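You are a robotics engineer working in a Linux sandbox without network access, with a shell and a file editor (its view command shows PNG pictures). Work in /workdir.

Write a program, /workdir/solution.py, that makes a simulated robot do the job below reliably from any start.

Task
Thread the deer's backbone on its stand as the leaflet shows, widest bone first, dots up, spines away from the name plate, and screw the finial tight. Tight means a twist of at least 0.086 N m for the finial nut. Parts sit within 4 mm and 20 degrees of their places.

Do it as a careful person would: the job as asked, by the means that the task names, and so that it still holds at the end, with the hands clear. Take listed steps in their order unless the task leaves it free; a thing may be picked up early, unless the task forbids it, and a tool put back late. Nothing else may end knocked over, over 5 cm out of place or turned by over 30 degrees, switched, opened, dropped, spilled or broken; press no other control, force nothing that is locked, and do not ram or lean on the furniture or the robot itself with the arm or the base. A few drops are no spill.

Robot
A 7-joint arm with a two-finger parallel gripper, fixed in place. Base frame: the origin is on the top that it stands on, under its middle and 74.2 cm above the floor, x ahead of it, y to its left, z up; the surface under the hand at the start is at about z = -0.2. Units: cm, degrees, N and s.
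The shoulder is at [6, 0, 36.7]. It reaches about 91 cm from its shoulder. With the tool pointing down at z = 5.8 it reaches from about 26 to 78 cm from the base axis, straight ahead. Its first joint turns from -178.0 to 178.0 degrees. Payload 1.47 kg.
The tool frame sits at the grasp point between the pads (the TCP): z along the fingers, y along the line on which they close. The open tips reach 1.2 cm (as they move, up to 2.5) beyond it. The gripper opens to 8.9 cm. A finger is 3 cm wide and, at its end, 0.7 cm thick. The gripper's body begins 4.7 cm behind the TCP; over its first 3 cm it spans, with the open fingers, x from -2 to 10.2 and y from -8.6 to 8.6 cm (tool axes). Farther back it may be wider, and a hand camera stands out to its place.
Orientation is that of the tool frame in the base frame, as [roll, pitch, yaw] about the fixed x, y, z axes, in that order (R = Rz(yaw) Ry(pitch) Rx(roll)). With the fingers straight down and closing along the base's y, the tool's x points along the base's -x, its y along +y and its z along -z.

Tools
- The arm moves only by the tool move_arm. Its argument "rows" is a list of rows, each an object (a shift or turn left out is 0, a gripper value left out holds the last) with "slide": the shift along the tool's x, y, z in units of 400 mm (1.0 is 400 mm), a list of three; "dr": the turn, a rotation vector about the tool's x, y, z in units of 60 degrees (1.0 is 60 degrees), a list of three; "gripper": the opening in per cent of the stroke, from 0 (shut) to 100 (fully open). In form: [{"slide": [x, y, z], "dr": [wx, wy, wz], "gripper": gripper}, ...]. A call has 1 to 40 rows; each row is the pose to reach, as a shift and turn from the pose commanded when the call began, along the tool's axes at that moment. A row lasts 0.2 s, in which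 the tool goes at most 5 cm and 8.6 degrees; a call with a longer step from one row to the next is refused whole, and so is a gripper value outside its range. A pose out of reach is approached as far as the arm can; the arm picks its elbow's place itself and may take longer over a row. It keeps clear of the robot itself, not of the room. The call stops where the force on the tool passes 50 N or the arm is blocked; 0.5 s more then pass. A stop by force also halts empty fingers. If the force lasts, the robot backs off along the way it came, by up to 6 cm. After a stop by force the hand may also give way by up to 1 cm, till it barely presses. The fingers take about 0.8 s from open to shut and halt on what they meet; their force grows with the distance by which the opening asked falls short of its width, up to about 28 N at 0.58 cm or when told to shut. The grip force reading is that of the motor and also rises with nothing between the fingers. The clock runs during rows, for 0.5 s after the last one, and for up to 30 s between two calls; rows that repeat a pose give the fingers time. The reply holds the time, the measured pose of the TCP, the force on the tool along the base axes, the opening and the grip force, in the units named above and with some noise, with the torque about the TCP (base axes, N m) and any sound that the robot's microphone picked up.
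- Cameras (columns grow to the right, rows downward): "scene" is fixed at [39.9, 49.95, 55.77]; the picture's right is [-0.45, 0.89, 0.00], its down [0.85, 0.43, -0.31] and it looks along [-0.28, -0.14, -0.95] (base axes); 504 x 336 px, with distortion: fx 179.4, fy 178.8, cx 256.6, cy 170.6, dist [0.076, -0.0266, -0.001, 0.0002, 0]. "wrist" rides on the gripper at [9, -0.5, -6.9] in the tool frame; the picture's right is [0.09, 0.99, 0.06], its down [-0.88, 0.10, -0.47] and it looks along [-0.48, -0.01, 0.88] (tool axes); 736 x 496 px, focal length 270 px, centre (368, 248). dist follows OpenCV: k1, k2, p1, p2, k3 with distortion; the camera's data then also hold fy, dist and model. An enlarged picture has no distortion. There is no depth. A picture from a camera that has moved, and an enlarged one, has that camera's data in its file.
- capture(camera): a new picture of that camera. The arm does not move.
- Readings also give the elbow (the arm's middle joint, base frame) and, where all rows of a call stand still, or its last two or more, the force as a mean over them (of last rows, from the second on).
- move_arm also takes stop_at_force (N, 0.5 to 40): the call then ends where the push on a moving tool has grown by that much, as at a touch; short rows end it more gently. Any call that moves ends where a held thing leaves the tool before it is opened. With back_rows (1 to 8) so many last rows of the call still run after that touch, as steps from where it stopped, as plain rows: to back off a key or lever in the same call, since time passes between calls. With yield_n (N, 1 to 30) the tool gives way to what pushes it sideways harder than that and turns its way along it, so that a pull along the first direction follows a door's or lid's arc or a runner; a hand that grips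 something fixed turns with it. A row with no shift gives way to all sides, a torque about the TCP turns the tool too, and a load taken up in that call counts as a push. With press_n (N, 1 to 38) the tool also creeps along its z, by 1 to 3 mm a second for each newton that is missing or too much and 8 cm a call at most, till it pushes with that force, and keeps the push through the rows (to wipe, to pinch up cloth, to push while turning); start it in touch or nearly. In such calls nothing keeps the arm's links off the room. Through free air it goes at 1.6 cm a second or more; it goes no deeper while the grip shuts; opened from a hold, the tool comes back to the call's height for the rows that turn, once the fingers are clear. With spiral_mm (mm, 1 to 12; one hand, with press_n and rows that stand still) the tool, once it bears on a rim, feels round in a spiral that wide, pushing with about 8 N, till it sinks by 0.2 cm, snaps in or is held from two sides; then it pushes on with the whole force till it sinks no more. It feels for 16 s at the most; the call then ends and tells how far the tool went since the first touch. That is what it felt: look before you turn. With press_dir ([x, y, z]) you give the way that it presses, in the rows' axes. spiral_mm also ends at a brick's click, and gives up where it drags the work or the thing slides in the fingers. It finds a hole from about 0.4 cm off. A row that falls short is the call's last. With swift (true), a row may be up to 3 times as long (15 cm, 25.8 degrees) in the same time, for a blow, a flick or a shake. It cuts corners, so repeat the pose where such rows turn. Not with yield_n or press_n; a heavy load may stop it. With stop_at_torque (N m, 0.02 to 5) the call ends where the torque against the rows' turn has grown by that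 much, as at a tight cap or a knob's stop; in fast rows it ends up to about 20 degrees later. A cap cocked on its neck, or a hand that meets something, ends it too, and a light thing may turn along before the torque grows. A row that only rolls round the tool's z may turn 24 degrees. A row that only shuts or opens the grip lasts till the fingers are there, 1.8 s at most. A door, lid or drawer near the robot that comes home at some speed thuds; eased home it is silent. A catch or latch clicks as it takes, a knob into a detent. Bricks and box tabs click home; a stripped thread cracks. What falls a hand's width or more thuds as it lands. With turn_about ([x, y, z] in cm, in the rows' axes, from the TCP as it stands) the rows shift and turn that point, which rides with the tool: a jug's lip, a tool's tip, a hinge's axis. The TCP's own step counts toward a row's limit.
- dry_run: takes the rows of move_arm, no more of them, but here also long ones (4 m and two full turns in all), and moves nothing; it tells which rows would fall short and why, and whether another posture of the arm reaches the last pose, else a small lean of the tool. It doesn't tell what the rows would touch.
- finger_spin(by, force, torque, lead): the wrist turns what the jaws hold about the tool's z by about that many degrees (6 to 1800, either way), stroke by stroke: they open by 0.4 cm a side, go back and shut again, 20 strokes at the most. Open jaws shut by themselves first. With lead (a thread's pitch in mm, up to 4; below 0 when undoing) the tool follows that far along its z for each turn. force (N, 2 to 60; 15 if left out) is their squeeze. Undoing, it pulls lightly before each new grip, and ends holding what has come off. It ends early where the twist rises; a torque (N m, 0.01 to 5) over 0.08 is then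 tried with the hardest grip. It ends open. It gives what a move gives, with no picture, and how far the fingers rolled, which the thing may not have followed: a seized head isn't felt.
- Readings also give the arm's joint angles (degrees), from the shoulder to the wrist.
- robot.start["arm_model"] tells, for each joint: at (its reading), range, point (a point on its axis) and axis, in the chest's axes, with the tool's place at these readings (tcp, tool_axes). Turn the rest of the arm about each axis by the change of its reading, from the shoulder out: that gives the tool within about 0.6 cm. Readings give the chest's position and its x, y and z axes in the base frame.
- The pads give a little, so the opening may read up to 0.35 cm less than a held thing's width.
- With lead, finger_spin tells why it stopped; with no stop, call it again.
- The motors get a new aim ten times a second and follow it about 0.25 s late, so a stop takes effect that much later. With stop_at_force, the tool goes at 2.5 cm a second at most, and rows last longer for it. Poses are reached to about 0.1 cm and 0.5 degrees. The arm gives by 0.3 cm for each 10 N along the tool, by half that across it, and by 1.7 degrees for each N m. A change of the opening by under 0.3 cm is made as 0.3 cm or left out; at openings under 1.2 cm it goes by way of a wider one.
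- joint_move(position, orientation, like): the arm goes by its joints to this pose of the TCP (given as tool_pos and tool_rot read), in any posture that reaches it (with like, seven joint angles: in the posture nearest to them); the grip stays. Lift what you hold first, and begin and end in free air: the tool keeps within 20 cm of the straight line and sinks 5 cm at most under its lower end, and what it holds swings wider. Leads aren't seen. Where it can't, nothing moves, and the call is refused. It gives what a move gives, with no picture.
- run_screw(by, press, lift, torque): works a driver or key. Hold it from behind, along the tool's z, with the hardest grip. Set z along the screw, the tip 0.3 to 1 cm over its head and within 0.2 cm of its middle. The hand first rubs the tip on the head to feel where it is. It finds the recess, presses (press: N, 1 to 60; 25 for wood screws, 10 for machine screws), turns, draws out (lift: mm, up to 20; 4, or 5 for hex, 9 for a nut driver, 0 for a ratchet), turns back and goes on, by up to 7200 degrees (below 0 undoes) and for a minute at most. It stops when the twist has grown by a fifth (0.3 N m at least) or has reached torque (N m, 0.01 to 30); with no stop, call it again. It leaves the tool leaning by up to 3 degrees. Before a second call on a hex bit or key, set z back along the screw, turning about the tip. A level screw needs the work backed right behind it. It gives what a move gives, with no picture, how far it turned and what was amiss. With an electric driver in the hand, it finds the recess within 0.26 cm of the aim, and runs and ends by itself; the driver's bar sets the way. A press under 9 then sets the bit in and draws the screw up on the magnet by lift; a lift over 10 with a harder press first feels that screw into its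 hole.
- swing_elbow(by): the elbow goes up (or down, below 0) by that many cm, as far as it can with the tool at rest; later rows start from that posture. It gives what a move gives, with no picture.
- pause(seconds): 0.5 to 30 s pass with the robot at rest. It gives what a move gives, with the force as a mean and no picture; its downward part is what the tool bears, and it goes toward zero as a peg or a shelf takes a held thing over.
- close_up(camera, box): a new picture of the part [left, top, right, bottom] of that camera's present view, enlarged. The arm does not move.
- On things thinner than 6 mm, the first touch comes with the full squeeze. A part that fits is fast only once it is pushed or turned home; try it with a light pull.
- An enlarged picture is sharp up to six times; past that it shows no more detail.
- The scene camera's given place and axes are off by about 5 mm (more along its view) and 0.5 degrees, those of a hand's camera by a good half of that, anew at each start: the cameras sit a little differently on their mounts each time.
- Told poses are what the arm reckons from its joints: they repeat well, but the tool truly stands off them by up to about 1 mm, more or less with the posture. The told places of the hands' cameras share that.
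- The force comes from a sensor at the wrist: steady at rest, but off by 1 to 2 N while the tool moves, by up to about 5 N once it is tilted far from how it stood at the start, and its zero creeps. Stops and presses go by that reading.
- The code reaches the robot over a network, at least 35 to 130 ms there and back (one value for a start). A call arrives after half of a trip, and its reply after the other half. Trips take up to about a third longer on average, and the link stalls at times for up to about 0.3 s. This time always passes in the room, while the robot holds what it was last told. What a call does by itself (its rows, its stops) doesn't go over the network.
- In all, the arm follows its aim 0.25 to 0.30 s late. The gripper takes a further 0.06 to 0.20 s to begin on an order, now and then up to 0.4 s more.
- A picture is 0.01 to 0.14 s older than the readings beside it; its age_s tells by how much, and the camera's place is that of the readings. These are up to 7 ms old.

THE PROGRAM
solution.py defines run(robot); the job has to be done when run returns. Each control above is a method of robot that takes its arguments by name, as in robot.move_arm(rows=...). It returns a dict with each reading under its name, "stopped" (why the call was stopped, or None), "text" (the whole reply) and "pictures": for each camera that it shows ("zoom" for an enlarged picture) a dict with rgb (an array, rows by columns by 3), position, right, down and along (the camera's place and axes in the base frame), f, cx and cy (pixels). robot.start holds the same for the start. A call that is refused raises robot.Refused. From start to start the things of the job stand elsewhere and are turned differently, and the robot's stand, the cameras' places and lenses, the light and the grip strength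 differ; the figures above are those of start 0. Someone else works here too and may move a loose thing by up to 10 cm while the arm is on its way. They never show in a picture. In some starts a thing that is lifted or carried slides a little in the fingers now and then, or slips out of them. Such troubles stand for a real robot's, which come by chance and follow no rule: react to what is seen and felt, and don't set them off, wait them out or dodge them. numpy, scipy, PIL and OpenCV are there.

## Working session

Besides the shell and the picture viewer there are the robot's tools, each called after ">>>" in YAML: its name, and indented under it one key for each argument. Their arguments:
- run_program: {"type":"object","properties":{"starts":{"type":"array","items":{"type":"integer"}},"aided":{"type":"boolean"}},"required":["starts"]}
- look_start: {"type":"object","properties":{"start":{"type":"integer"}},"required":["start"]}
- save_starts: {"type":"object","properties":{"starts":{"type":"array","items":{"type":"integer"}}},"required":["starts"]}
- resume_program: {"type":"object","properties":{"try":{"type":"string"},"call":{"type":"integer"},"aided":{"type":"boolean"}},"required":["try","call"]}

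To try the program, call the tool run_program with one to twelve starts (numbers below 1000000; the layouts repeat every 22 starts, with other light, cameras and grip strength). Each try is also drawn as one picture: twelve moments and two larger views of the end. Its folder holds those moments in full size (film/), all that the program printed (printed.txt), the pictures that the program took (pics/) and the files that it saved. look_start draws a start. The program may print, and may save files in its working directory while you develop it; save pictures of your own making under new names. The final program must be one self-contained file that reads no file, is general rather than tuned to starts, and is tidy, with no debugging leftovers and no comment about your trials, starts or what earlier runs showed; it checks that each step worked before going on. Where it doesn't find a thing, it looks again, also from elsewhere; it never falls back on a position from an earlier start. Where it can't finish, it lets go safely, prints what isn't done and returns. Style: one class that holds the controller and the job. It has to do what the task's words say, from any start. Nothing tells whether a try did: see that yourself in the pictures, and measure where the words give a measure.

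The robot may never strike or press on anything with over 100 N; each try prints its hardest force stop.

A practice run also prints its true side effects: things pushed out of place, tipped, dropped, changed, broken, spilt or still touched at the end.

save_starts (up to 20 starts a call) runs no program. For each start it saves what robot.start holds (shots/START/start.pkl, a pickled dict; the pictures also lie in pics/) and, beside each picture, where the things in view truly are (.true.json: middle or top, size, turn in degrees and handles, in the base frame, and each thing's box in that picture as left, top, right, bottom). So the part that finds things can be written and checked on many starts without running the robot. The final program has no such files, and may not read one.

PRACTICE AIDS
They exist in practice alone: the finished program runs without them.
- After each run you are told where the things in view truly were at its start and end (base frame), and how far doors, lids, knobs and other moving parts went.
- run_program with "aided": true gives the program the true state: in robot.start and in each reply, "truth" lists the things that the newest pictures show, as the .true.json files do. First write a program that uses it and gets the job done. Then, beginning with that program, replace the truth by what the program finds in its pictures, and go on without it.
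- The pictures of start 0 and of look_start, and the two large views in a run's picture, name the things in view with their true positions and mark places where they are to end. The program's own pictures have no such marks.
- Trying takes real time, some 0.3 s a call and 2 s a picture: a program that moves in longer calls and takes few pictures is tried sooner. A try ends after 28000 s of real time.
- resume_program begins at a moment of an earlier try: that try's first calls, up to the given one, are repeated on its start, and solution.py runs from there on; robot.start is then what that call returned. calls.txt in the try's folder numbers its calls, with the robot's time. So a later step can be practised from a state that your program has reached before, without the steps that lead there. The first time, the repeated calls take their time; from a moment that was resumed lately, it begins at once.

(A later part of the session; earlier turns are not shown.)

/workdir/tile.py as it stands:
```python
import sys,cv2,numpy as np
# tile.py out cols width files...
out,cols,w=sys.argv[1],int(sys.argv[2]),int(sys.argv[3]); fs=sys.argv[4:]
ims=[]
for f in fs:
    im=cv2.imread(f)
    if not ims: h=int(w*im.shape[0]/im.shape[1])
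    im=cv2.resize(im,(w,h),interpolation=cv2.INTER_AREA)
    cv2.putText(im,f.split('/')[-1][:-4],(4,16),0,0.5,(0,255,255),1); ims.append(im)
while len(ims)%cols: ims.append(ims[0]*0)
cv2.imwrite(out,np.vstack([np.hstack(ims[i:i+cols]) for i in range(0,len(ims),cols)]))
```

```bash
cd /workdir && sed -n 420,800p core.py
```

```text
        pose[:3, :3] = np.column_stack([picture["right"], picture["down"], picture["along"]])
        return pose

    def view_of(self, picture):
        return Record(image=np.float32(picture["rgb"]), tool=self.camera_pose(picture) @ inv(self.told_mount),
                      f=picture["f"], centre=np.array([picture["cx"], picture["cy"]]) - 0.5, opening=self.opening)

    def wide_view(self):
        self.lens = self.view_of(self.robot.capture(camera="wrist")["pictures"]["wrist"])
        return self.lens

    def close_view(self, point, radius):
        """An enlarged picture of what lies within the radius of the point, or None if that is out of view."""
        local = apply(inv(self.tool @ self.mount), point)
        size = np.array(self.lens.image.shape[1::-1])
        middle = self.lens.centre + self.lens.f * local[:2] / local[2]
        if local[2] < 2 or (middle < 0).any() or (middle > size).any():
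            return None
        half = size * np.clip(self.lens.f * radius * norm(local) / local[2] ** 2 / size[1], 1 / 12, 0.49)
        middle = np.clip(middle, half, size - half)
        reply = self.robot.close_up(camera="wrist", box=np.r_[middle - half, middle + half].tolist())
        return self.view_of(reply["pictures"]["zoom"])

    def eye(self, view):
        return (view.tool @ self.mount)[:3, 3]

    def project(self, view, points):
        local = apply(inv(view.tool @ self.mount), points)
        return view.centre + view.f * local[..., :2] / np.maximum(local[..., 2:], 0.1)

    def pixels_per_cm(self, view, point):
        return view.f / apply(inv(view.tool @ self.mount), point)[2]

    def unproject(self, view, pixel, height):
        ray = (view.tool @ self.mount)[:3, :3] @ np.r_[(pixel - view.centre) / view.f, 1]
        return self.eye(view) + ray * (height - self.eye(view)[2]) / ray[2]

    def visible(self, view, points, margin=0.1):
        """Which points are in the picture and not behind the gripper."""
        pixels = self.project(view, points)
        shown = ((pixels > 2) & (pixels < np.array(view.image.shape[1::-1]) - 3)).all(axis=-1)
        eye = self.mount[:3, 3]
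        rays = apply(inv(view.tool), points[shown]) - eye + 1e-9
        pad = view.opening / 2
        tip = np.sqrt(5.5 ** 2 - (pad - 0.9) ** 2) - 3
        boxes = [((-1.5, pad, -2), (1.5, pad + 0.7, tip)), ((-1.5, pad, -3), (1.5, pad + 1.5, tip - 1.2)),
                 ((-1.6, min(pad, 1.5), -6), (1.6, pad + 4.5, tip - 3.8)), ((-2.6, 0, -15), (2.6, 5.5, -4.4))]
        free = np.ones(len(rays), bool)
        for (low, high), mirror in product(boxes, ((1, 1, 1), (1, -1, 1))):
            a, b = (np.subtract(low, margin) * mirror - eye) / rays, (np.add(high, margin) * mirror - eye) / rays
            enter, leave = np.minimum(a, b).max(axis=1), np.maximum(a, b).min(axis=1)
            free &= (enter > leave) | (enter > 1) | (leave < 0)
        shown[shown] = free
        return shown

    # ------------------------------------------------------------ fitting shapes to pictures

    def trace(self, view, part, pose, sharp):
        """A thing's visible outline at this pose: its rows, their pixels and their normals in the picture."""
        outline = outline_of(part, apply(inv(pose), self.eye(view)) / self.scale, sharp)
        outline = outline[self.visible(view, apply(pose, outline[:, :3] * self.scale))]
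        pixels = self.project(view, apply(pose, outline[:, :3] * self.scale))
        ahead = self.project(view, apply(pose, (outline[:, :3] + 0.01 * outline[:, 3:6]) * self.scale)) - pixels
        return outline, pixels, ahead[:, ::-1] * (-1, 1) / (norm(ahead, axis=1)[:, None] + 1e-9)

    def match(self, view, guesses, anchor, reach, density):
        """Slides each (thing, pose) level within the reach of the anchor point; gives the best score, thing and pose."""
        bins = 16
        shrink = min(1.0, density / self.pixels_per_cm(view, anchor))
        span = int(reach * self.pixels_per_cm(view, anchor) * shrink) + 1
        small = cv2.resize(view.image, None, fx=shrink, fy=shrink, interpolation=cv2.INTER_AREA)
        maps = np.pad(edge_maps(small, bins), ((0, 0), (span, span + 1), (span, span + 1)))
        windows = np.lib.stride_tricks.sliding_window_view(maps, (2 * span + 1,) * 2, axis=(1, 2))
        best = (0, *guesses[0])
        for part, pose in guesses:
            outline, pixels, normals = self.trace(view, part, pose, False)
            if len(outline) < 20:
                continue
            direction = np.round((heading_of(normals.T) + 180 * (outline[:, 6] < 0)) * bins / 360).astype(int) % bins
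            column, row = np.round((pixels + 0.5) * shrink - 0.5).astype(int).T
            scores = windows[direction + bins * (outline[:, 6] == 0), row, column].sum(axis=0) / (len(outline) + 5)
            if scores.max() > best[0]:
                shift = (np.array(np.unravel_index(scores.argmax(), scores.shape))[::-1] - span) / shrink
                found = self.unproject(view, self.project(view, anchor) + shift, anchor[2])
                best = (scores.max(), part, frame(found - anchor) @ pose)
        return best

    def find_edges(self, view, part, pose, reach):
        """For the points of a thing's outline, the clearest edge in the picture within the reach."""
        outline, pixels, normals = self.trace(view, part, pose, True)
        if not len(outline):
            return Record(view=view, points=outline[:, :3], pixels=pixels, normals=normals, sought=0)
        density = self.pixels_per_cm(view, apply(pose, outline[:, :3].mean(axis=0) * self.scale))
        steps = np.linspace(-1, 1, 25) * max(3, reach * density)
        smooth = np.sqrt(cv2.GaussianBlur(view.image, (0, 0), max(0.8, steps[-1] / 14)) + 4)
        slope = np.gradient(sample(smooth, pixels[:, None] + steps[:, None] * normals[:, None]), axis=1)
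        size = norm(slope, axis=2) * (slope.sum(axis=2) * outline[:, 6:] <= 0)
        before, here, after = size[:, :-2], size[:, 1:-1], size[:, 2:]
        merit = here * (here >= before) * (here >= after) * np.exp(-0.7 * (steps[1:-1] / steps[-1]) ** 2)
        best = np.arange(len(merit)), merit.argmax(axis=1)
        between = (after - before)[best] / np.maximum(2 * (2 * here - before - after)[best], 1e-6)
        pixels = pixels + normals * (steps[1:-1][best[1]] + np.clip(between, -0.5, 0.5) * steps[13])[:, None]
        clear = merit[best] > 0.04
        return Record(view=view, points=outline[clear, :3], pixels=pixels[clear], normals=normals[clear] / density,
                      sought=len(outline))

    def misfit(self, edges, pose):
        """How many cm each found edge lies off the outline at this pose."""
        return np.concatenate([((self.project(each.view, apply(pose, each.points * self.scale)) - each.pixels)
                                * each.normals).sum(axis=1) for each in edges])

    def refine(self, views, part, pose, free, reaches=(0.25, 0.15, 0.08)):
        """Fits the free coordinates of a pose to the pictures; also gives the share of the outline that is met."""
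        def moved(values):
            change = np.zeros(6)
            change[list(free)] = values
            return pose @ frame(change[:3], 20 * change[3:])

        for reach in reaches:
            edges = [self.find_edges(view, part, pose, reach) for view in views]
            pose = moved(least_squares(lambda values: np.r_[self.misfit(edges, moved(values)), 0.02 * values],
                                       np.zeros(len(free)), loss="cauchy", f_scale=reach / 5, max_nfev=25).x)
        edges = [self.find_edges(view, part, pose, 1.5 * reaches[-1]) for view in views]
        met = (abs(self.misfit(edges, pose)) < reaches[-1] / 2.5).sum()
        return pose, met / max(30, sum(each.sought for each in edges))

    # ------------------------------------------------------------ finding things

    def top_of(self, part):
        return apply(part.pose, (0, 0, HEIGHT[part.kind] * self.scale))

    def inspect(self, kind, point, reach=1.5):
        """Looks closely for a thing of this kind in the direction of the point; gives it, or None."""
        view = self.close_view(point, RADIUS[kind] + reach + 0.5)
        if view is None:
            return None
        guesses = []
        feet = (PEG_SEAT, 0) if kind == "disc" else (0,)
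        yaws = {"bone": range(0, 360, 8), "stand": range(0, 180, 4)}.get(kind, (0,))
        ranks = (0, 2, 4, 5) if kind == "bone" else (0,)
        for foot, rank, yaw in product(feet, ranks, yaws):
            anchor = self.unproject(view, self.project(view, point), self.table + (foot + HEIGHT[kind]) * self.scale)
            part = Record(kind=kind, rank=rank, load=self.stand.load if self.stand else 0)
            guesses.append((part, frame((*anchor[:2], self.table + foot * self.scale), (0, 0, yaw))))
        _, part, pose = self.match(view, guesses, anchor, reach, {"bone": 7, "stand": 4}.get(kind, 12))
        if kind == "stand":
            part.pose, part.quality = self.refine([view], part, pose, (X, Y, Z, YAW), (0.6, 0.4, 0.25))
        else:
            part.pose, part.quality = self.refine([view], part, pose, (X, Y, Z, YAW)[:3 + (kind == "bone")])
        if part.quality < 0.6 or abs(part.pose[2, 3] - pose[2, 3]) > 0.14 * (self.eye(view)[2] - self.table):
            return None
        if kind == "bone":
            widths = [(Record(kind=kind, rank=rank), part.pose) for rank in range(BONES)]
            part.rank = self.match(view, widths, self.top_of(part), 0.05, 10)[1].rank
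        part.apparent_foot = part.pose[2, 3]
        top = self.top_of(part)
        part.pose = frame(self.unproject(view, self.project(view, top), top[2] + (pose - part.pose)[2, 3]) - top) @ part.pose
        part.view = view
        return part

    def spot(self):
        """Maps the table from where the camera is; gives (kind, point) for all that looks like a thing of the kit."""
        view = self.wide_view()
        logs = np.log(cv2.GaussianBlur(view.image, (0, 0), 0.8) + 4)
        red, yellow, light = logs[..., 0] - logs[..., 1], logs[..., 0] - logs[..., 2], logs.mean(axis=2)
        lit = light > np.percentile(light, 25)
        plain = lit & (red < np.percentile(red[lit], 5) + 0.08)
        golden = yellow > 0.68
        mat = (red < np.median(red[plain]) + 0.14) & (yellow < np.median(yellow[plain]) + 0.4)
        near = cv2.GaussianBlur(np.float32(mat), (0, 0), 20) + 1e-3
        level = (cv2.GaussianBlur(light * mat, (0, 0), 20) + 1e-3 * np.median(light[plain])) / near
        pale = ~mat & ~golden & (light > level - 0.05)
        printed = cv2.blur(np.float32(abs(light - cv2.medianBlur(light, 5)) > 0.03), (25, 25)) > 0.04
        masks = np.float32(np.dstack([mat, golden, pale, pale & printed]))

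        def on_ground(height):
            points = np.dstack([GROUND, np.full(GROUND.shape[:2], height)])
            shown = self.visible(view, points, 0.5)
            return shown, *np.moveaxis(sample(masks, self.project(view, points)) * shown[..., None], 2, 0)

        shown, mat, _, _, paper = on_ground(self.table)
        self.mat |= cv2.morphologyEx(np.uint8(mat > 0.5), cv2.MORPH_OPEN, np.ones((7, 7))) > 0
        self.paper |= paper > 0.5
        self.find_leaflet()
        height = self.table + 1.8
        shown, mat, golden, pale, _ = on_ground(height)
        dark = shown - mat - golden - pale

        def amid_mat(inner, outer, share):
            return np.minimum(1, ring_mean(mat, inner, outer) / share)

        scores = {"bone": ring_mean(pale, 0, 1.3) * (1 - ring_mean(pale, 3.5, 5)) * amid_mat(3.5, 6, 0.4),
                  "stand": ring_mean(shown - mat, 0, 4.5) * amid_mat(8.5, 11, 0.55) * (1 - ring_mean(golden, 3, 5)),
                  "disc": ring_mean(dark, 0.7, 1.3) * (1 - ring_mean(dark, 2.2, 3)) * amid_mat(3, 6, 0.25),
                  "nut": ring_mean(golden, 0, 0.9) * (1 - 2 * ring_mean(golden, 2.2, 3.5)) * amid_mat(2.2, 3.5, 0.5)}
        most = {"bone": BONES + 2, "stand": 2, "disc": BONES + 2, "nut": 3}
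        return [(kind, np.r_[place, height]) for kind, score in scores.items()
                for place in peaks(np.float32(score), 0.6 if kind == "stand" else 0.4, max(3, RADIUS[kind]), most[kind])]

    def find_leaflet(self):
        """Finds the middle of the leaflet's lower edge: print behind it, bare mat before it and beside it."""
        mat, paper = (np.float32(mask[::4, ::4]) for mask in (self.mat, self.paper & ~self.mat))
        offsets = np.stack(np.meshgrid(np.arange(-30, 31), np.arange(-30, 31)), axis=-1) * 4 * CELL
        best = 1.1
        for yaw in range(0, 360, 3):
            along, behind = abs(offsets @ toward(yaw)), offsets @ toward(yaw + 90)
            sheet, before, beside = (np.float32(zone) / zone.sum() for zone in (
                (along < 20) & (behind > 0) & (behind < 8), (along < 20) & (behind < 0) & (behind > -3),
                (along > 22) & (along < 27) & (behind > 0) & (behind < 6)))
            score = cv2.filter2D(paper, -1, sheet) + cv2.filter2D(mat, -1, 0.7 * before + 0.5 * beside - sheet)
            if score.max() > best:
                best = score.max()
                place = GROUND[::4, ::4][np.unravel_index(score.argmax(), score.shape)]
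                self.leaflet = frame((*place, self.table), (0, 0, yaw))

    def take_stock(self):
        """Adds the things that can be seen from here and are not yet known."""
        for kind, point in self.spot():
            known = self.loose + [self.stand] * bool(self.stand)
            if any(norm(each.pose[:2, 3] - point[:2]) < 2.6 for each in known) or kind == "stand" and self.stand:
                continue
            if norm(point[:2] - self.eye(self.lens)[:2]) > 1.1 * self.eye(self.lens)[2]:
                continue
            part = self.inspect(kind, point)
            if part is None or any(apart(each.pose, part.pose) < 2 for each in known):
                continue
            if kind == "bone" and not self.calibrated:
                drop = self.eye(part.view)[2] - self.top_of(part)[2]
                self.scale *= drop / (drop + part.pose[2, 3] - part.apparent_foot)
            if kind == "stand":
                self.stand = part
            else:
                self.loose.append(part)

    def survey(self, satisfied, near):
        """Looks down from one place over the table after another till satisfied; tells whether it is."""
        posts = [(SHOULDER + reach * toward(heading), heading + swivel, lean)
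                 for heading in range(-105, 106, 15)
                 for reach, swivel, lean in ((33, 70, 20), (33, -70, 20), (42, 0, 20), (56, 0, 30))]
        wanted = 1 / (1 + (norm(GROUND[::8, ::8] - near, axis=2) / 40) ** 2)
        wanted *= norm(GROUND[::8, ::8] - SHOULDER, axis=2) < 90
        for _ in range(14):
            if satisfied():
                break
            table = cv2.convexHull(np.float32(GROUND[self.mat]))
            inside = np.array([[cv2.pointPolygonTest(table, tuple(place), True) > -4 for place in row]
                               for row in GROUND[::8, ::8]])

            def covered(post):
                offsets = GROUND[::8, ::8] - post[0]
                return (norm(offsets, axis=2) < 40) & (abs(offsets @ toward(post[1]) - post[2] + 15) < 24)

            posts.sort(key=lambda post: -(wanted * inside)[covered(post)].sum())
            for index, (place, heading, lean) in enumerate(posts):
                if cv2.pointPolygonTest(table, tuple(place), True) > 14 and self.visit(hand_frame((*place, 35), heading, lean)):
                    wanted[covered(posts.pop(index))] *= 0.15
                    self.take_stock()
                    break
        return satisfied()

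    def parts(self, kind, rank=0):
        return [part for part in self.loose if (part.kind, part.rank) == (kind, rank)]

    def all_found(self):
        return bool(self.stand and self.parts("nut") and len(self.parts("disc")) >= BONES - 1
                    and all(self.parts("bone", rank) for rank in range(BONES)))

    def looking_pose(self, point, heading, lean, distance, off_axis=20):
        """A tool pose from which the camera sees the point so many degrees off the fingers' direction."""
        sight = self.mount[:3, 3] + distance * np.array([-toward(off_axis)[1], 0, toward(off_axis)[0]])
        return hand_frame(point, heading, lean) @ frame(-sight)

    def calibrate(self):
        """Finds the camera's true mount, the kit's scale and the table's height from views round a bone."""
        def awkwardness(part):
            return abs(norm(part.pose[:2, 3] - SHOULDER) - 45) + 2 * max(0, 20 - apart(part.pose, self.stand.pose))

        for bone in sorted((part for part in self.loose if part.kind == "bone"), key=awkwardness):
            out = heading_of(bone.pose[:2, 3] - SHOULDER)
            sightings = []
            for swivel, lean, distance, off_axis in ((0, 25, 30, 25), (130, 0, 17, 30), (70, 25, 16, 5), (10, -10, 17, 25),
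                                                     (-20, 30, 16, 30), (-75, 0, 24, 10), (-130, 15, 16, 30)):
                if self.visit(self.looking_pose(self.top_of(bone), out + swivel, lean, distance, off_axis)):
                    self.read(self.robot.pause(seconds=0.5))
                    sightings.append(self.inspect("bone", self.top_of(bone)))
            sightings = [each for each in sightings if each]
            if len(sightings) >= 5 and self.adjust(sightings):
                return
        raise RuntimeError("the hand camera could not be calibrated")

    def adjust(self, sightings):
        """Fits mount, scale and one bone pose to all sightings of a bone; keeps them if they agree."""
        before = self.mount, self.scale
        bone = sightings[-1]

        def adopt(values):
            self.mount = self.told_mount @ frame(values[:3], values[3:6])
            self.scale = before[1] * (1 + values[6] / 10)
            return bone.pose @ frame(values[7:10], (0, 0, values[10]))

        def misfit(values):
            return np.r_[self.misfit(edges, adopt(values)), 0.01 * values]

        edges = [self.find_edges(each.view, each, each.pose, 0.15) for each in sightings]
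        values = least_squares(misfit, np.zeros(11), loss="soft_l1", f_scale=0.05).x
        for reach in (0.12, 0.06):
            pose = adopt(values)
            edges = [self.find_edges(each.view, each, pose, reach) for each in sightings]
            values = least_squares(misfit, values, loss="cauchy", f_scale=reach / 4).x
        pose = adopt(values)
        if any((abs(self.misfit([each], pose)) < 0.04).sum() < 0.6 * each.sought for each in edges):
            self.mount, self.scale = before
            return False
        rise, self.table, self.calibrated = pose[2, 3] - self.table, pose[2, 3], True
        for part in self.loose + [self.stand]:
            pose = self.match(part.view, [(part, raised(part.pose, rise))], self.top_of(part), 1.5, 8)[2]
            part.pose = self.refine([part.view], part, pose, (X, Y))[0]
        return True

    # ------------------------------------------------------------ the stand

    def on_rod(self, height):
        """The pose of a part whose underside is on the rod at this nominal height."""
        return raised(self.stand.pose, height * self.scale)

    def sees_name_plate(self):
        """Whether the side that is taken for the stand's front bears the brass plate."""
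        def face(columns):
            return apply(self.stand.pose, np.array([[(x, -5, z) for x in columns] for z in (0.6, 0.8, 1.2, 1.4)]) * self.scale)

        seen = self.inspect("stand", self.top_of(self.stand))
        if seen is None:
            return False
        self.adopt_stand(seen.pose)
        logs = np.log(cv2.GaussianBlur(seen.view.image, (0, 0), 1) + 6)
        plate, rim = (np.median(sample(logs[..., 0] - logs[..., 2], self.project(seen.view, face(columns))))
                      for columns in (np.linspace(-3.8, 3.8, 30), (-5.8, -5.4, -5, 5, 5.4, 5.8)))
        return plate - rim > 0.25

    def adopt_stand(self, pose):
        """Takes over a pose of the stand's symmetric base, keeping its front where it was."""
        flipped = pose[:3, 1] @ self.stand.pose[:3, 1] < 0
        self.stand.pose = pose @ frame(turn=(0, 0, 180 * flipped))

    def find_front(self):
        """Turns the stand's frame so that its y points away from the name plate."""
        if self.stand.pose[:2, 1] @ (self.stand.pose[:2, 3] - SHOULDER) < 0:
            self.stand.pose = self.stand.pose @ frame(turn=(0, 0, 180))
        for (swivel, lean, distance), _ in product(((0, 0, 37), (40, -10, 40), (-40, -10, 40), (0, 5, 48)), range(2)):
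            heading = heading_of(-self.stand.pose[:2, 1]) + swivel
            if self.visit(self.looking_pose(self.top_of(self.stand), heading, lean, distance, 32)) and self.sees_name_plate():
                return
            self.stand.pose = self.stand.pose @ frame(turn=(0, 0, 180))
        raise RuntimeError("the name plate was not found")

    def rod_view_pose(self, side, ahead=5.0):
        """A tool pose over the stand from which the rod's tip shows beside whatever is held."""
        above = self.on_rod(ROD_TIP)[:3, 3] + (0, 0, 7.5)
        return hand_frame(above, heading_of(-self.stand.pose[:2, 1])) @ frame((-ahead, side, 0))

    def locate_rod(self):
        """Measures the stand's turn from its base, and the rod's tip from two sides; tells whether it could."""
        tip = Record(kind="tip", load=self.stand.load)
        views, poses = [], []
        for side, ahead in ((4.5, 5), (-4.5, 5), (-6.5, 7), (6.5, 7)):
            goal = self.rod_view_pose(side, ahead)
            if not (self.glide(goal) if views else self.travel(goal)):
                return False
            if not views:
                seen = self.inspect("stand", self.top_of(self.stand))
                if seen is None:
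                    return False
                self.adopt_stand(raised(seen.pose, (self.stand.pose - seen.pose)[2, 3]))
            anchor = self.on_rod(ROD_TIP - 0.7)[:3, 3]
            views.append(self.close_view(anchor, 2))
            poses.append(self.match(views[-1], [(tip, self.stand.pose)], anchor, 0.45, 40)[2])
            for view, pose in zip(views[:-1], poses):
                if apart(pose, poses[-1]) < 0.2:
                    pose, quality = self.refine([view, views[-1]], tip, (pose + poses[-1]) / 2, (X, Y, Z), (0.1, 0.06, 0.04))
                    if quality > 0.5 and abs(pose[2, 3] - self.table) < 0.4:
                        self.stand.pose = pose
```

```bash
cd /workdir && sed -n 800,1300p core.py; cat dev.py; ls runs runs/007_start14 | head -100
```

```text
                        self.stand.pose = pose
                        return True
        return False

    # ------------------------------------------------------------ picking up

    def threading_grips(self, part):
        """(tool pose, opening, width, cost) of the grips that leave the rod a way past the gripper."""
        scale = self.scale
        if part.kind == "bone":
            at = (0, 3.05 * scale + FINGER_HALF_WIDTH, 0.3 + FINGER_TIP)
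            return [(part.pose @ hand_frame(at, -90), 2.2, 0.39 * scale, 0)]
        width = 2 * RADIUS[part.kind] * scale
        if part.kind == "nut":
            ways = [(0, 0, 0.35, 0)]
        elif part.pose[2, 3] - self.table > 1.2:
            ways = [(22, 0.5, 0.05, 0), (28, 0, 0.05, 1.5), (35, -0.3, 0.05, 3), (0, 0, -0.2, 5)]
        else:
            ways = [(0, 0, 0.1, 0)]
        return [(hand_frame(part.pose[:3, 3] + (0, 0, height), heading, lean) @ frame((-offset, 0, -FINGER_TIP)),
                 width + 1.4, width, cost) for lean, offset, height, cost in ways for heading in range(0, 360, 15)]

    def rank_grips(self, grips, part):
        """Those of the grips that the arm can reach from above, the easiest first."""
        ranked = []
        for pose, opening, width, cost in grips:
            if ranked and cost > min(each.cost for each in ranked) + 1:
                continue
            low = self.posture(pose)
            high = None if low is None else self.posture(raised(pose, 5), low)
            if high is not None:
                gap = min(self.clearance(angles, opening, part) for angles in (low, high))
                cost += 2 * max(0, 2.5 - gap) + abs(high - self.angles).max() / 200 + max(0, abs(low[6]) - 150) / 15
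                if gap > 0.8:
                    ranked.append(Record(pose=pose, opening=opening, width=width, cost=cost, above=high))
        return sorted(ranked, key=lambda each: each.cost)

    def pick(self, part, grips):
        """Takes the part with the first grip that can be reached, after a last look; tells whether it is held."""
        for grip in grips[:4]:
            self.grip(grip.opening)
            if self.travel(raised(grip.pose, 5), grip.above):
                break
        else:
            return False
        self.loose = [each for each in self.loose if each is not part]
        self.read(self.robot.pause(seconds=0.5))
        seen = self.inspect(part.kind, self.top_of(part))
        if seen is None:
            return False
        shift = seen.pose @ inv(part.pose)
        if seen.rank != part.rank or norm(turn_of(shift)) > 8 or apart(seen.pose, part.pose) > 0.8:
            self.loose.append(seen)
            return False
        goal = shift @ grip.pose
        if self.glide(raised(goal, 2.5)) and self.glide(goal, 0.4, stop_at_force=6):
            self.settle(goal, 0.05)
            self.grip(0)
            if -0.4 < self.opening - grip.width < 0.3 and self.opening > 0.05:
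                seen.in_hand = inv(self.tool) @ seen.pose
                self.held = seen
            else:
                self.grip(grip.opening)
        self.glide(raised(goal, 5), 1.0)
        return bool(self.held) and self.measure_held()

    def measure_held(self):
        """Measures how the part sits in the fingers; tells whether it is still there."""
        part = self.held
        if self.opening > 0.05:
            view = self.close_view(apply(self.tool @ part.in_hand, (0, 0, HEIGHT[part.kind] / 2)), 3.2)
            part.pose = view.tool @ part.in_hand
            pose = self.match(view, [(part, part.pose)], self.top_of(part), 1.0, 12)[2]
            free = {"bone": (X, Y, Z, ROLL, PITCH, YAW), "disc": (X, Y, Z, ROLL, PITCH), "nut": (X, Y, Z)}[part.kind]
            pose, quality = self.refine([view], part, pose, free, (0.25, 0.15, 0.08, 0.05))
            if quality > 0.4:
                part.in_hand = inv(view.tool) @ pose
                return True
        self.held = None
        return False

    def fetch(self, kind, rank):
        """Gets a part of this kind into the hand, in a grip fit for threading."""
        for _ in range(6):
            if not self.parts(kind, rank):
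                self.grip(STROKE)
                if not self.survey(lambda: bool(self.parts(kind, rank)), self.tool[:2, 3]):
                    raise RuntimeError("it was not found")
            part = min(self.parts(kind, rank), key=lambda each: norm(each.pose[:2, 3] - SHOULDER))
            if self.pick(part, self.rank_grips(self.threading_grips(part), part)):
                return
        raise RuntimeError("it could not be picked up")

    # ------------------------------------------------------------ threading

    def threading_pose(self, height):
        """The tool pose that puts the held part's underside on the rod at this nominal height."""
        pose = self.on_rod(height)
        if self.held.kind != "bone":
            pose = pose @ frame(turn=(0, 0, 180 - heading_of(inv(self.held.in_hand)[:2, 1])))
        return pose @ inv(self.held.in_hand)

    def lowest_height(self, seat):
        """How far down the held part can be led before the rod meets the hand, or the fingers the stack."""
        lengths = np.arange(0, ROD_TIP, 0.1)
        rod = apply(self.held.in_hand, np.outer(lengths, (0, 0, self.scale)))
        x, back = rod[:, 0], -rod[:, 2]
        body = (back > 3.9) & (x < 2.65 + 0.125 * (back - 4.5))
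        bracket = back > 10.7 - 0.65 * (x - 3.4)
        camera = norm((rod - apply(self.mount, (0, 0, -1.2)))[:, ::2], axis=1) < 2.5
        room = lengths[np.argmax(body | bracket | camera)]
        tips = apply(inv(self.held.in_hand), [(side * FINGER_HALF_WIDTH, 0, FINGER_TIP) for side in (1, -1)])
        return max(ROD_TIP - room, seat + 0.15 + max(0, 0.1 - tips[:, 2].min() / self.scale))

    def line_up(self):
        """Brings the held part just over the rod's tip; tells whether it is there."""
        if not (self.locate_rod() and self.measure_held()):
            return False
        self.glide(self.threading_pose(ROD_TIP + 3))
        for _ in range(3):
            before = self.held.in_hand
            self.glide(self.threading_pose(ROD_TIP + 0.5))
            if not self.measure_held():
                return False
            if norm((self.held.in_hand - before)[:3, 3]) < 0.1:
                break
        self.settle(self.threading_pose(ROD_TIP + 0.4), 0.025)
        return True

    def thread(self, seat):
        """Leads the held part down the rod and lets it go; tells whether it went on."""
        if not self.line_up():
            return False
        lowest = self.lowest_height(seat)
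        went_on = self.glide(self.threading_pose(ROD_SHOULDER + 0.25), 0.12, stop_at_force=3)
        if went_on:
            self.settle(self.threading_pose(ROD_SHOULDER + 0.25))
            went_on = (self.glide(self.threading_pose(ROD_SHOULDER - 0.6), 0.1, stop_at_force=4)
                       and self.glide(self.threading_pose(lowest), 0.4, stop_at_force=5))
        if went_on:
            self.grip(self.opening + 1.4)
            self.held = None
        self.glide(raised(self.tool, self.on_rod(ROD_TIP)[2, 3] + 5.5 - self.tool[2, 3]), 1.5)
        return went_on

    def is_seated(self, kind, rank, seat):
        """Looks whether such a part lies on the rod at the seat's height."""
        part = Record(kind=kind, rank=rank, pose=self.on_rod(seat))
        for side in (4.5, -4.5):
            self.glide(self.rod_view_pose(side))
            view = self.close_view(self.top_of(part), 4)
            pose = self.match(view, [(part, part.pose)], self.top_of(part), 0.4, 14)[2]
            pose, quality = self.refine([view], part, pose, (X, Y, Z, YAW)[:3 + (kind == "bone")], (0.12, 0.08))
            if quality > 0.5 and abs((pose - part.pose)[2, 3]) < 0.6:
                return True
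        return False

    def add(self, kind, rank):
        """Puts the next bone or disc on the stack."""
        seat = COLLAR_TOP + self.stand.load
        for _ in range(4):
            if not self.held:
                self.fetch(kind, rank)
            if self.thread(seat):
                self.is_seated(kind, rank, seat)
                self.stand.load += HEIGHT[kind]
                return
        raise RuntimeError("it would not go on the rod")

    def screw_finial(self):
        self.fetch("nut", 0)
        self.line_up()
        self.glide(self.threading_pose(ROD_SHOULDER), 0.06, stop_at_force=3)
        for _ in range(5):
            reply = self.read(self.robot.finger_spin(by=1800, force=15, torque=0.11, lead=THREAD_LEAD_MM))
            if reply["stopped"]:
                break
        self.glide(raised(self.tool, 6))

    # ------------------------------------------------------------ the job

    def prepare(self):
        self.glide(raised(self.tool, max(0, 35 - self.tool[2, 3])))
        self.take_stock()
        self.survey(self.all_found, self.stand.pose[:2, 3] if self.stand else self.tool[:2, 3])
        if not self.stand:
            raise RuntimeError("the stand was not found")
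        self.calibrate()
        self.find_front()

    def run(self):
        steps = [("finding the kit", self.prepare, ())]
        for rank in range(BONES):
            steps += [(f"felt disc {rank}", self.add, ("disc", 0))] * (rank > 0)
            steps += [(f"bone {rank + 1}", self.add, ("bone", rank))]
        steps += [("the finial", self.screw_finial, ())]
        for index, (name, step, arguments) in enumerate(steps):
            try:
                step(*arguments)
            except (RuntimeError, self.robot.Refused) as trouble:
                print(f"Stopped at {name}: {trouble}. Not done: {', '.join(each[0] for each in steps[index:])}.")
                return
        print("The backbone is threaded and the finial is tight.")


def run(robot):
    BackboneJob(robot).run()


# ================= development wrapper =================
import time, pickle, traceback, os
np.set_printoptions(precision=2, suppress=True, linewidth=200)
def P(T): return f"{T[:3,3]} yaw {heading_of(T[:2,0]):.1f} tilt {tilt_of(T):.1f}"
class Spy:
    def __init__(s, r): s.r=r; s.start=r.start; s.Refused=r.Refused; s.n=0; s.pic=0; s.truth=r.start.get('truth'); s.clock=0; s.f=open('trace.txt','w')
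    def log(s,*a): print(*a,file=s.f); s.f.flush()
    def __getattr__(s, name):
        def call(**kw):
            try: r=getattr(s.r,name)(**kw)
            except s.Refused as e: s.log('   REFUSED',name,{k:v for k,v in kw.items() if k!='rows'},e); raise
            s.n+=1; s.truth=r.get('truth',s.truth); s.clock=r.get('clock',s.clock)
            if r.get('pictures'): s.pic+=1
            if name not in('capture','close_up'):
                known=('clock','tool_pos','tool_rot','contact_force','torque','grip_width','grip_force','joint angles','elbow','joints allow','chest')
                extra=[l for l in r['text'].split('\n') if not l.startswith(known)]
                s.log(f"   #{s.n} t{r.get('clock')} {name}",len(kw.get('rows',[])) or '',{k:v for k,v in kw.items() if k not in('rows','position','orientation','like')} or '',r.get('tool_pos'),'F',r.get('contact_force'),'Tz',r.get('torque',[0]*3)[2],'w',r.get('grip_width'),*(['q',np.round(r['joint angles']).astype(int)] if name=='joint_move' else []),'STOP '+str(r['stopped']) if r.get('stopped') else '',extra or '')
            return r
        return call
class Dev(BackboneJob):
    k=0
    def log(s,*a): s.robot.log(*a)
    def view_of(s,p):
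        v=super().view_of(p); v.n=s.robot.n; v.pic=s.robot.pic
        with open('views.pkl','ab') as f: pickle.dump(dict(n=v.n,pic=v.pic,tool=v.tool,f=v.f,centre=v.centre,opening=v.opening,mount=s.mount,told=s.told_mount,scale=s.scale,table=s.table,stand=s.stand and (s.stand.pose,s.stand.load),held=s.held and (s.held.kind,s.held.rank,s.held.in_hand)),f)
        return v
    def refine(s,views,part,pose,free,*a,**k):
        out,q=super().refine(views,part,pose,free,*a,**k)
        s.log(f'  refine {part.kind} pic{[v.pic for v in views]} q{q:.2f}',P(out),'d',(out-pose)[:3,3])
        if DRAW:
          for v in views:
            im=np.clip(v.image[...,::-1]*1.2,0,255).astype(np.uint8).copy()
            for p in s.trace(v,part,out,False)[1]: cv2.circle(im,tuple(int(a) for a in np.round(p*8)),10,(255,0,255),-1,cv2.LINE_AA,3)
            cv2.putText(im,f'q{q:.2f}',(600,30),0,1,(0,255,255),2); cv2.imwrite(f'o{v.pic:03d}_{part.kind}.jpg',im)
        return out,q
    def match(s,view,guesses,anchor,*a):
        r=super().match(view,guesses,anchor,*a); s.log(f'  match {r[1].kind} pic{view.pic} score {r[0]:.2f}',r[2][:3,3]); return r
    def spot(s):
        r=super().spot(); s.log('spot pic',s.lens.pic,[(k,p[:2].round().tolist()) for k,p in r],'leaflet',s.leaflet is not None and P(s.leaflet))
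        cv2.imwrite('map.png',np.uint8(np.dstack([s.paper,s.mat,s.paper&~s.mat]))[::-1]*255); return r
    def adjust(s,x):
        r=super().adjust(x); e=inv(s.told_mount)@s.mount; s.log('adjust',r,len(x),'mount',e[:3,3],turn_of(e),'scale %.4f table %.3f'%(s.scale,s.table))
        for p in s.loose+[s.stand]: s.log('    ',p.kind,p.rank,P(p.pose))
        return r
    def measure_held(s,*a):
        r=super().measure_held(*a); s.log('held',r,s.held and (s.held.in_hand[:3,3].round(3).tolist(),'axis',np.degrees(s.held.in_hand[:2,2]))); return r
def wrap(name):
    def f(s,*a,**k):
        d=lambda x:(f'{x.kind}{getattr(x,"rank","")} '+(P(x.pose) if hasattr(x,'pose') else '') if isinstance(x,Record) and hasattr(x,'kind') else f'[{len(x)}]' if isinstance(x,list) else P(x) if isinstance(x,np.ndarray) and x.shape==(4,4) else '' if callable(x) or isinstance(x,Record) else str(x))
        if name not in QUIET: s.log('>',name,*map(d,a))
        t=time.time(); r=getattr(BackboneJob,name)(s,*a,**k); s.log('<',name,d(r),'(%.1fs)'%(time.time()-t)); return r
    setattr(Dev,name,f)
QUIET='inspect rank_grips lowest_height sees_name_plate is_seated locate_rod'.split()
for n in QUIET+'survey calibrate find_front pick fetch thread add screw_finial relay put_down find_stand rest recover'.split():
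    if hasattr(BackboneJob,n): wrap(n)
DRAW=True
def run(robot):
    t=time.time(); spy=Spy(robot)
    try: Dev(spy).run()
    except Exception: print(traceback.format_exc()[-900:])
    print('real %.0f s'%(time.time()-t))
runs:
004_start1
005_start23
006_start23
007_start14

runs/007_start14:
calls.txt
film
film.png
map.png
o003_bone.jpg
o004_bone.jpg
o005_bone.jpg
o006_bone.jpg
o007_bone.jpg
o008_stand.jpg
o009_disc.jpg
o010_disc.jpg
o011_disc.jpg
o012_disc.jpg
o013_disc.jpg
o014_disc.jpg
o015_nut.jpg
o016_nut.jpg
o017_nut.jpg
o019_bone.jpg
o020_bone.jpg
o021_bone.jpg
o022_disc.jpg
o023_disc.jpg
o024_disc.jpg
o025_disc.jpg
o026_disc.jpg
o027_disc.jpg
o028_disc.jpg
o029_disc.jpg
o030_bone.jpg
o031_bone.jpg
o032_bone.jpg
o033_bone.jpg
o034_bone.jpg
o035_bone.jpg
o036_stand.jpg
o037_bone.jpg
o038_bone.jpg
o039_stand.jpg
o040_tip.jpg
o041_tip.jpg
o042_bone.jpg
o043_bone.jpg
o044_bone.jpg
o045_disc.jpg
o046_disc.jpg
o047_stand.jpg
o048_stand.jpg
o049_stand.jpg
o050_stand.jpg
pics
printed.txt
solution.py
trace.txt
views.pkl
```

```bash
cd /workdir && grep -n "add disc" runs/007_start14/trace.txt; sed -n '/> add bone 0/,$p' runs/007_start14/trace.txt | cut -c1-220 | head -130; python3 tile.py v/a.png 2 736 runs/007_start14/o045_disc.jpg runs/007_start14/o046_disc.jpg runs/007_start14/o047_stand.jpg runs/007_start14/o043_bone.jpg
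```

```text
236:> add disc 0
> add bone 0
> fetch bone 0
< rank_grips [1] (0.0s)
> pick bone0 [74.67 17.33 -0.37] yaw 63.5 tilt 0.0 [1]
   #52 t48.7 move_arm 2  [36.76, 11.11, 26.34] F [-0.1, 0.3, -0.1] Tz 0.0 w 2.23  ['mean force: [0.08, 0.51, -0.08]']
   #53 t52.4 joint_move   [70.84, 19.18, 7.38] F [0.2, 0.2, -0.1] Tz 0.01 w 2.23 q [17 60 -1 67  1 53 43]  
   #54 t53.5 pause  {'seconds': 0.5} [70.82, 19.21, 7.41] F [0.1, 0.5, -0.2] Tz 0.0 w 2.23  ['mean force: [0.08, 0.49, -0.24]']
  match bone pic37 score 0.77 [74.54 17.41 -0.37]
  refine bone pic[37] q0.88 [74.59 17.41 -0.43] yaw 63.6 tilt 0.0 d [ 0.04  0.01 -0.05]
  match bone pic37 score 0.81 [74.59 17.41 -0.43]
< inspect bone0 [74.6  17.4  -0.37] yaw 63.6 tilt 0.0 (0.7s)
   #56 t54.9 move_arm 2  [70.7, 19.39, 4.9] F [0.1, 0.2, -0.3] Tz 0.01 w 2.23  
   #57 t57.2 move_arm 8 {'stop_at_force': 6} [70.73, 19.35, 2.47] F [0.1, 0.2, 0.1] Tz 0.01 w 2.23  
   #58 t58.8 move_arm 2  [70.73, 19.35, 2.48] F [0.0, 0.7, 0.1] Tz 0.01 w 0.36  ['mean force: [-0.07, 0.45, 0.05]']
   #59 t60.6 move_arm 6  [70.73, 19.27, 7.4] F [0.1, 0.8, -0.3] Tz 0.01 w 0.36  
  match bone pic38 score 0.73 [74.63 17.36  4.54]
  refine bone pic[38] q0.93 [74.58 17.38  4.47] yaw 63.4 tilt 0.0 d [-0.06  0.02 -0.07]
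held True ([4.279, 0.03, 2.921], 'axis', array([0.08, 0.31]))
< pick True (9.1s)
< fetch None (9.1s)
> thread 2.8
   #61 t64.8 joint_move   [50.15, 1.67, 23.79] F [0.0, 0.8, 0.0] Tz 0.0 w 0.36 q [  -1    2    3  131    0   48 -125]  
  match stand pic39 score 0.81 [43.55  2.98 -0.37]
  refine stand pic[39] q0.93 [43.55  3.02 -0.58] yaw 37.1 tilt 0.0 d [-0.01  0.04 -0.2 ]
< inspect stand0 [43.56  3.06 -0.37] yaw 37.1 tilt 0.0 (1.0s)
  match tip pic40 score 0.76 [43.58  3.08 -0.37]
   #64 t66.9 move_arm 5  [42.97, -3.61, 23.82] F [0.6, 0.4, -0.1] Tz 0.01 w 0.36  
  match tip pic41 score 0.73 [43.6   3.06 -0.37]
  refine tip pic[40, 41] q0.83 [43.57  3.07 -0.33] yaw -142.9 tilt 0.0 d [-0.02  0.    0.04]
< locate_rod True (7.0s)
  match bone pic42 score 0.76 [40.41 -0.16 20.93]
  refine bone pic[42] q0.93 [40.41 -0.17 20.93] yaw -143.2 tilt 0.0 d [ 0. -0. -0.]
held True ([4.274, 0.03, 2.925], 'axis', array([0.15, 0.16]))
   #67 t68.4 move_arm 3  [46.19, -0.37, 22.12] F [0.0, 0.4, -0.1] Tz 0.0 w 0.36  
   #68 t69.4 move_arm 2  [46.05, -0.33, 19.72] F [0.1, 0.3, 0.1] Tz 0.0 w 0.36  
  match bone pic43 score 0.76 [43.49  3.07 16.76]
  refine bone pic[43] q0.91 [43.48  3.08 16.77] yaw -142.6 tilt 0.0 d [-0.    0.01  0.01]
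held True ([4.283, 0.032, 2.919], 'axis', array([-0.02,  0.08]))
   #70 t70.6 move_arm 2  [46.17, -0.34, 19.71] F [-0.2, 0.1, 0.0] Tz 0.0 w 0.36  
   #71 t71.6 move_arm 2  [46.15, -0.34, 19.57] F [-0.3, 0.7, -0.4] Tz 0.01 w 0.36  
   #72 t72.7 move_arm 2  [46.16, -0.4, 19.7] F [-0.2, 0.1, -0.3] Tz 0.01 w 0.36  
   #73 t73.8 move_arm 2  [46.16, -0.39, 19.69] F [0.0, -0.1, -0.5] Tz 0.01 w 0.36  
   #74 t74.8 move_arm 2  [46.05, -0.38, 19.69] F [0.1, 0.3, -0.2] Tz 0.0 w 0.36  
< lowest_height 3.8999999999999986 (0.0s)
   #75 t78.0 move_arm 13 {'stop_at_force': 3} [46.13, -0.32, 18.26] F [0.1, 0.2, -0.2] Tz 0.0 w 0.36  
   #76 t79.0 move_arm 2  [46.14, -0.32, 18.28] F [0.2, 0.2, -0.2] Tz 0.0 w 0.36  
   #77 t80.0 move_arm 2  [46.11, -0.43, 18.36] F [0.3, 0.2, -0.6] Tz 0.0 w 0.36  
   #78 t81.1 move_arm 2  [46.14, -0.3, 18.35] F [0.2, 0.4, -0.3] Tz 0.0 w 0.36  
   #79 t82.1 move_arm 2  [46.03, -0.43, 18.35] F [0.2, 0.5, 0.1] Tz 0.0 w 0.36  
   #80 t83.1 move_arm 2  [46.11, -0.31, 18.21] F [0.0, 0.2, -0.3] Tz 0.0 w 0.36  
   #81 t85.3 move_arm 8 {'stop_at_force': 4} [46.15, -0.39, 17.63] F [0.0, 0.6, -0.1] Tz -0.01 w 0.36  
   #82 t92.0 move_arm 30 {'stop_at_force': 5} [46.14, -0.29, 6.13] F [0.4, 0.2, 0.0] Tz 0.0 w 0.36  
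   #83 t93.2 move_arm 2  [46.14, -0.29, 6.13] F [0.1, 0.4, 0.2] Tz 0.01 w 1.8  ['mean force: [0.17, 0.19, 0.18]']
   #84 t96.2 move_arm 12  [46.14, -0.37, 21.93] F [0.1, 0.2, -0.1] Tz 0.0 w 1.8  
< thread True (30.2s)
   #85 t97.5 move_arm 3  [50.16, 1.75, 23.81] F [0.3, 0.6, 0.0] Tz 0.0 w 1.8  
  match bone pic44 score 0.78 [43.57  3.07  2.26]
  refine bone pic[44] q0.84 [43.57  3.08  2.35] yaw -142.8 tilt 0.0 d [0.01 0.01 0.09]
< is_seated True (1.4s)
< add None (40.7s)
> add disc 0
> fetch disc 0
< rank_grips [34] (0.2s)
> pick disc0 [ 26.01 -25.21   1.22] yaw 0.0 tilt 0.0 [34]
   #87 t99.2 move_arm 2  [50.17, 1.76, 23.8] F [0.4, 0.6, 0.1] Tz 0.01 w 4.21  ['mean force: [0.06, 0.5, 0.07]']
   #88 t101.5 joint_move   [24.92, -26.2, 14.03] F [0.9, 0.3, -0.1] Tz 0.02 w 4.21 q [ -33    1  -31  152   34   40 -138]  
   #89 t102.9 joint_move   [25.02, -26.16, 8.41] F [0.8, 0.6, -0.1] Tz 0.0 w 4.21 q [ -62   13    0  150   44   31 -147]  
   #90 t104.0 pause  {'seconds': 0.5} [25.01, -26.17, 8.43] F [0.7, 0.6, -0.2] Tz -0.01 w 4.21  ['mean force: [0.66, 0.53, -0.09]']
  match disc pic45 score 0.77 [ 26.   -25.21   1.2 ]
  refine disc pic[45] q0.83 [ 25.98 -25.27   1.08] yaw 0.0 tilt 0.0 d [-0.02 -0.06 -0.12]
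< inspect disc0 [ 26.01 -25.25   1.2 ] yaw 0.0 tilt 0.0 (0.7s)
   #92 t105.3 move_arm 3  [25.03, -26.23, 5.83] F [0.9, 0.9, -0.1] Tz -0.01 w 4.21  
   #93 t107.6 move_arm 8 {'stop_at_force': 6} [25.08, -26.23, 3.46] F [0.5, 0.7, 0.3] Tz -0.02 w 4.21  
   #94 t108.6 move_arm 2  [24.96, -26.24, 3.34] F [0.5, 0.5, 0.1] Tz -0.01 w 4.21  
   #95 t109.6 move_arm 2  [25.08, -26.23, 3.36] F [0.8, 0.9, -0.3] Tz -0.01 w 4.21  
   #96 t110.7 move_arm 2  [24.96, -26.22, 3.42] F [0.7, 0.9, 0.0] Tz -0.01 w 4.21  
   #97 t111.7 move_arm 2  [25.08, -26.23, 3.43] F [1.1, 0.5, -0.1] Tz 0.02 w 4.21  
   #98 t112.7 move_arm 2  [24.97, -26.24, 3.33] F [1.1, 0.1, -0.5] Tz 0.03 w 4.21  
   #99 t114.1 move_arm 2  [24.98, -26.25, 3.33] F [0.9, 0.2, -0.3] Tz 0.01 w 2.56  ['mean force: [1.03, 0.27, -0.32]']
   #100 t116.1 move_arm 7  [24.97, -26.25, 8.37] F [1.0, 0.7, -0.7] Tz 0.0 w 2.56  
  match disc pic46 score 0.64 [ 25.75 -25.29   6.21]
  refine disc pic[46] q0.60 [ 25.79 -25.32   6.23] yaw 0.1 tilt 6.4 d [ 0.04 -0.03  0.02]
held True ([0.317, -0.042, 2.393], 'axis', array([26.73,  3.64]))
< pick True (27.4s)
< fetch None (27.6s)
> thread 4.699999999999999
   #102 t117.4 joint_move   [24.97, -26.17, 13.95] F [0.7, 0.4, -1.0] Tz 0.0 w 2.56 q [ -61    1   -3  152   34   40 -138]  
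   #103 t119.6 joint_move   [50.19, 1.88, 23.85] F [0.2, 0.3, -0.5] Tz 0.0 w 2.56 q [ -24    2   27  131   -1   47 -124]  
  match stand pic47 score 0.41 [43.46  4.86 -0.37]
  refine stand pic[47] q0.31 [43.34  4.66 -1.14] yaw 55.7 tilt 0.0 d [-0.12 -0.21 -0.76]
< inspect None (1.1s)
< locate_rod False (25.5s)
< thread False (25.5s)
> thread 4.699999999999999
   #105 t121.1 joint_move   [50.18, 1.83, 23.84] F [0.0, 0.1, -0.7] Tz 0.0 w 2.56 q [ -24    2   27  131   -1   47 -124]  
  match stand pic48 score 0.42 [43.26  4.73 -0.37]
  refine stand pic[48] q0.32 [43.11  4.56 -1.02] yaw 54.9 tilt 0.0 d [-0.14 -0.17 -0.65]
< inspect None (0.9s)
< locate_rod False (13.8s)
< thread False (13.8s)
> thread 4.699999999999999
   #107 t122.6 joint_move   [50.18, 1.83, 23.84] F [0.1, 0.1, -0.8] Tz 0.0 w 2.52 q [ -24    2   27  131   -1   47 -124]  
  match stand pic49 score 0.42 [43.15  4.4  -0.37]
  refine stand pic[49] q0.34 [42.89  4.23 -1.6 ] yaw 54.6 tilt 0.0 d [-0.26 -0.17 -1.23]
< inspect None (1.1s)
< locate_rod False (6.1s)
< thread False (6.1s)
> thread 4.699999999999999
   #109 t124.2 joint_move   [50.18, 1.83, 23.84] F [0.1, 0.1, -0.8] Tz 0.0 w 2.52 q [ -24    2   27  131   -1   47 -124]  
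  match stand pic50 score 0.44 [42.85  4.47 -0.37]
  refine stand pic[50] q0.39 [42.61  4.3  -1.14] yaw 55.1 tilt 0.0 d [-0.25 -0.17 -0.77]
< inspect None (1.8s)
< locate_rod False (13.1s)
< thread False (13.1s)
```

View /workdir/v/a.png

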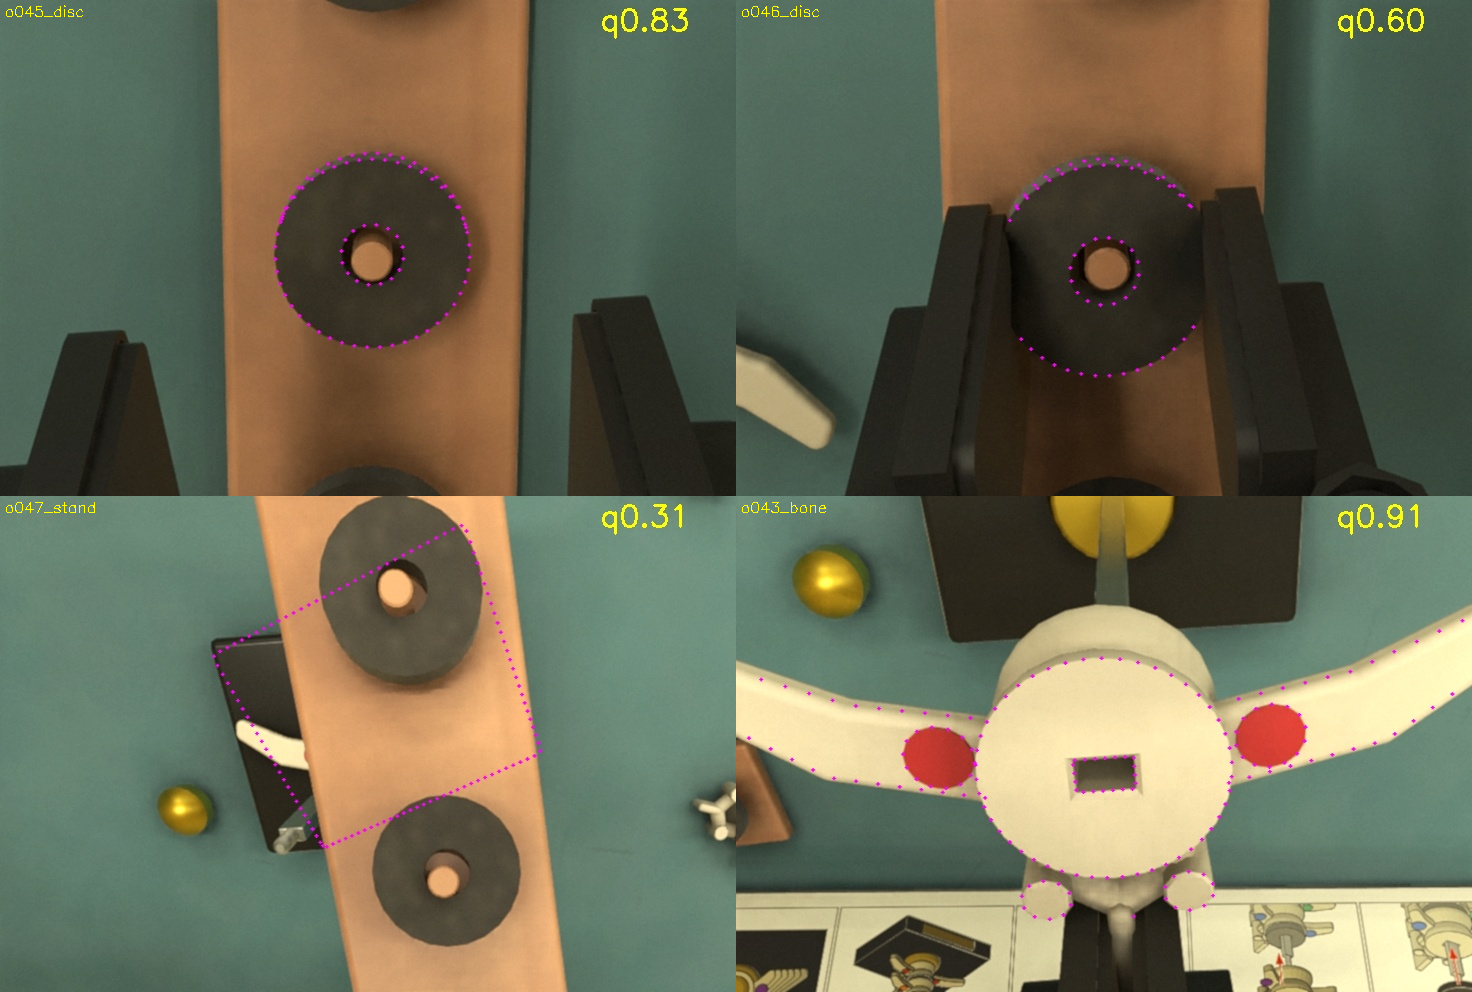

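View /workdir/runs/007_start14/film.png

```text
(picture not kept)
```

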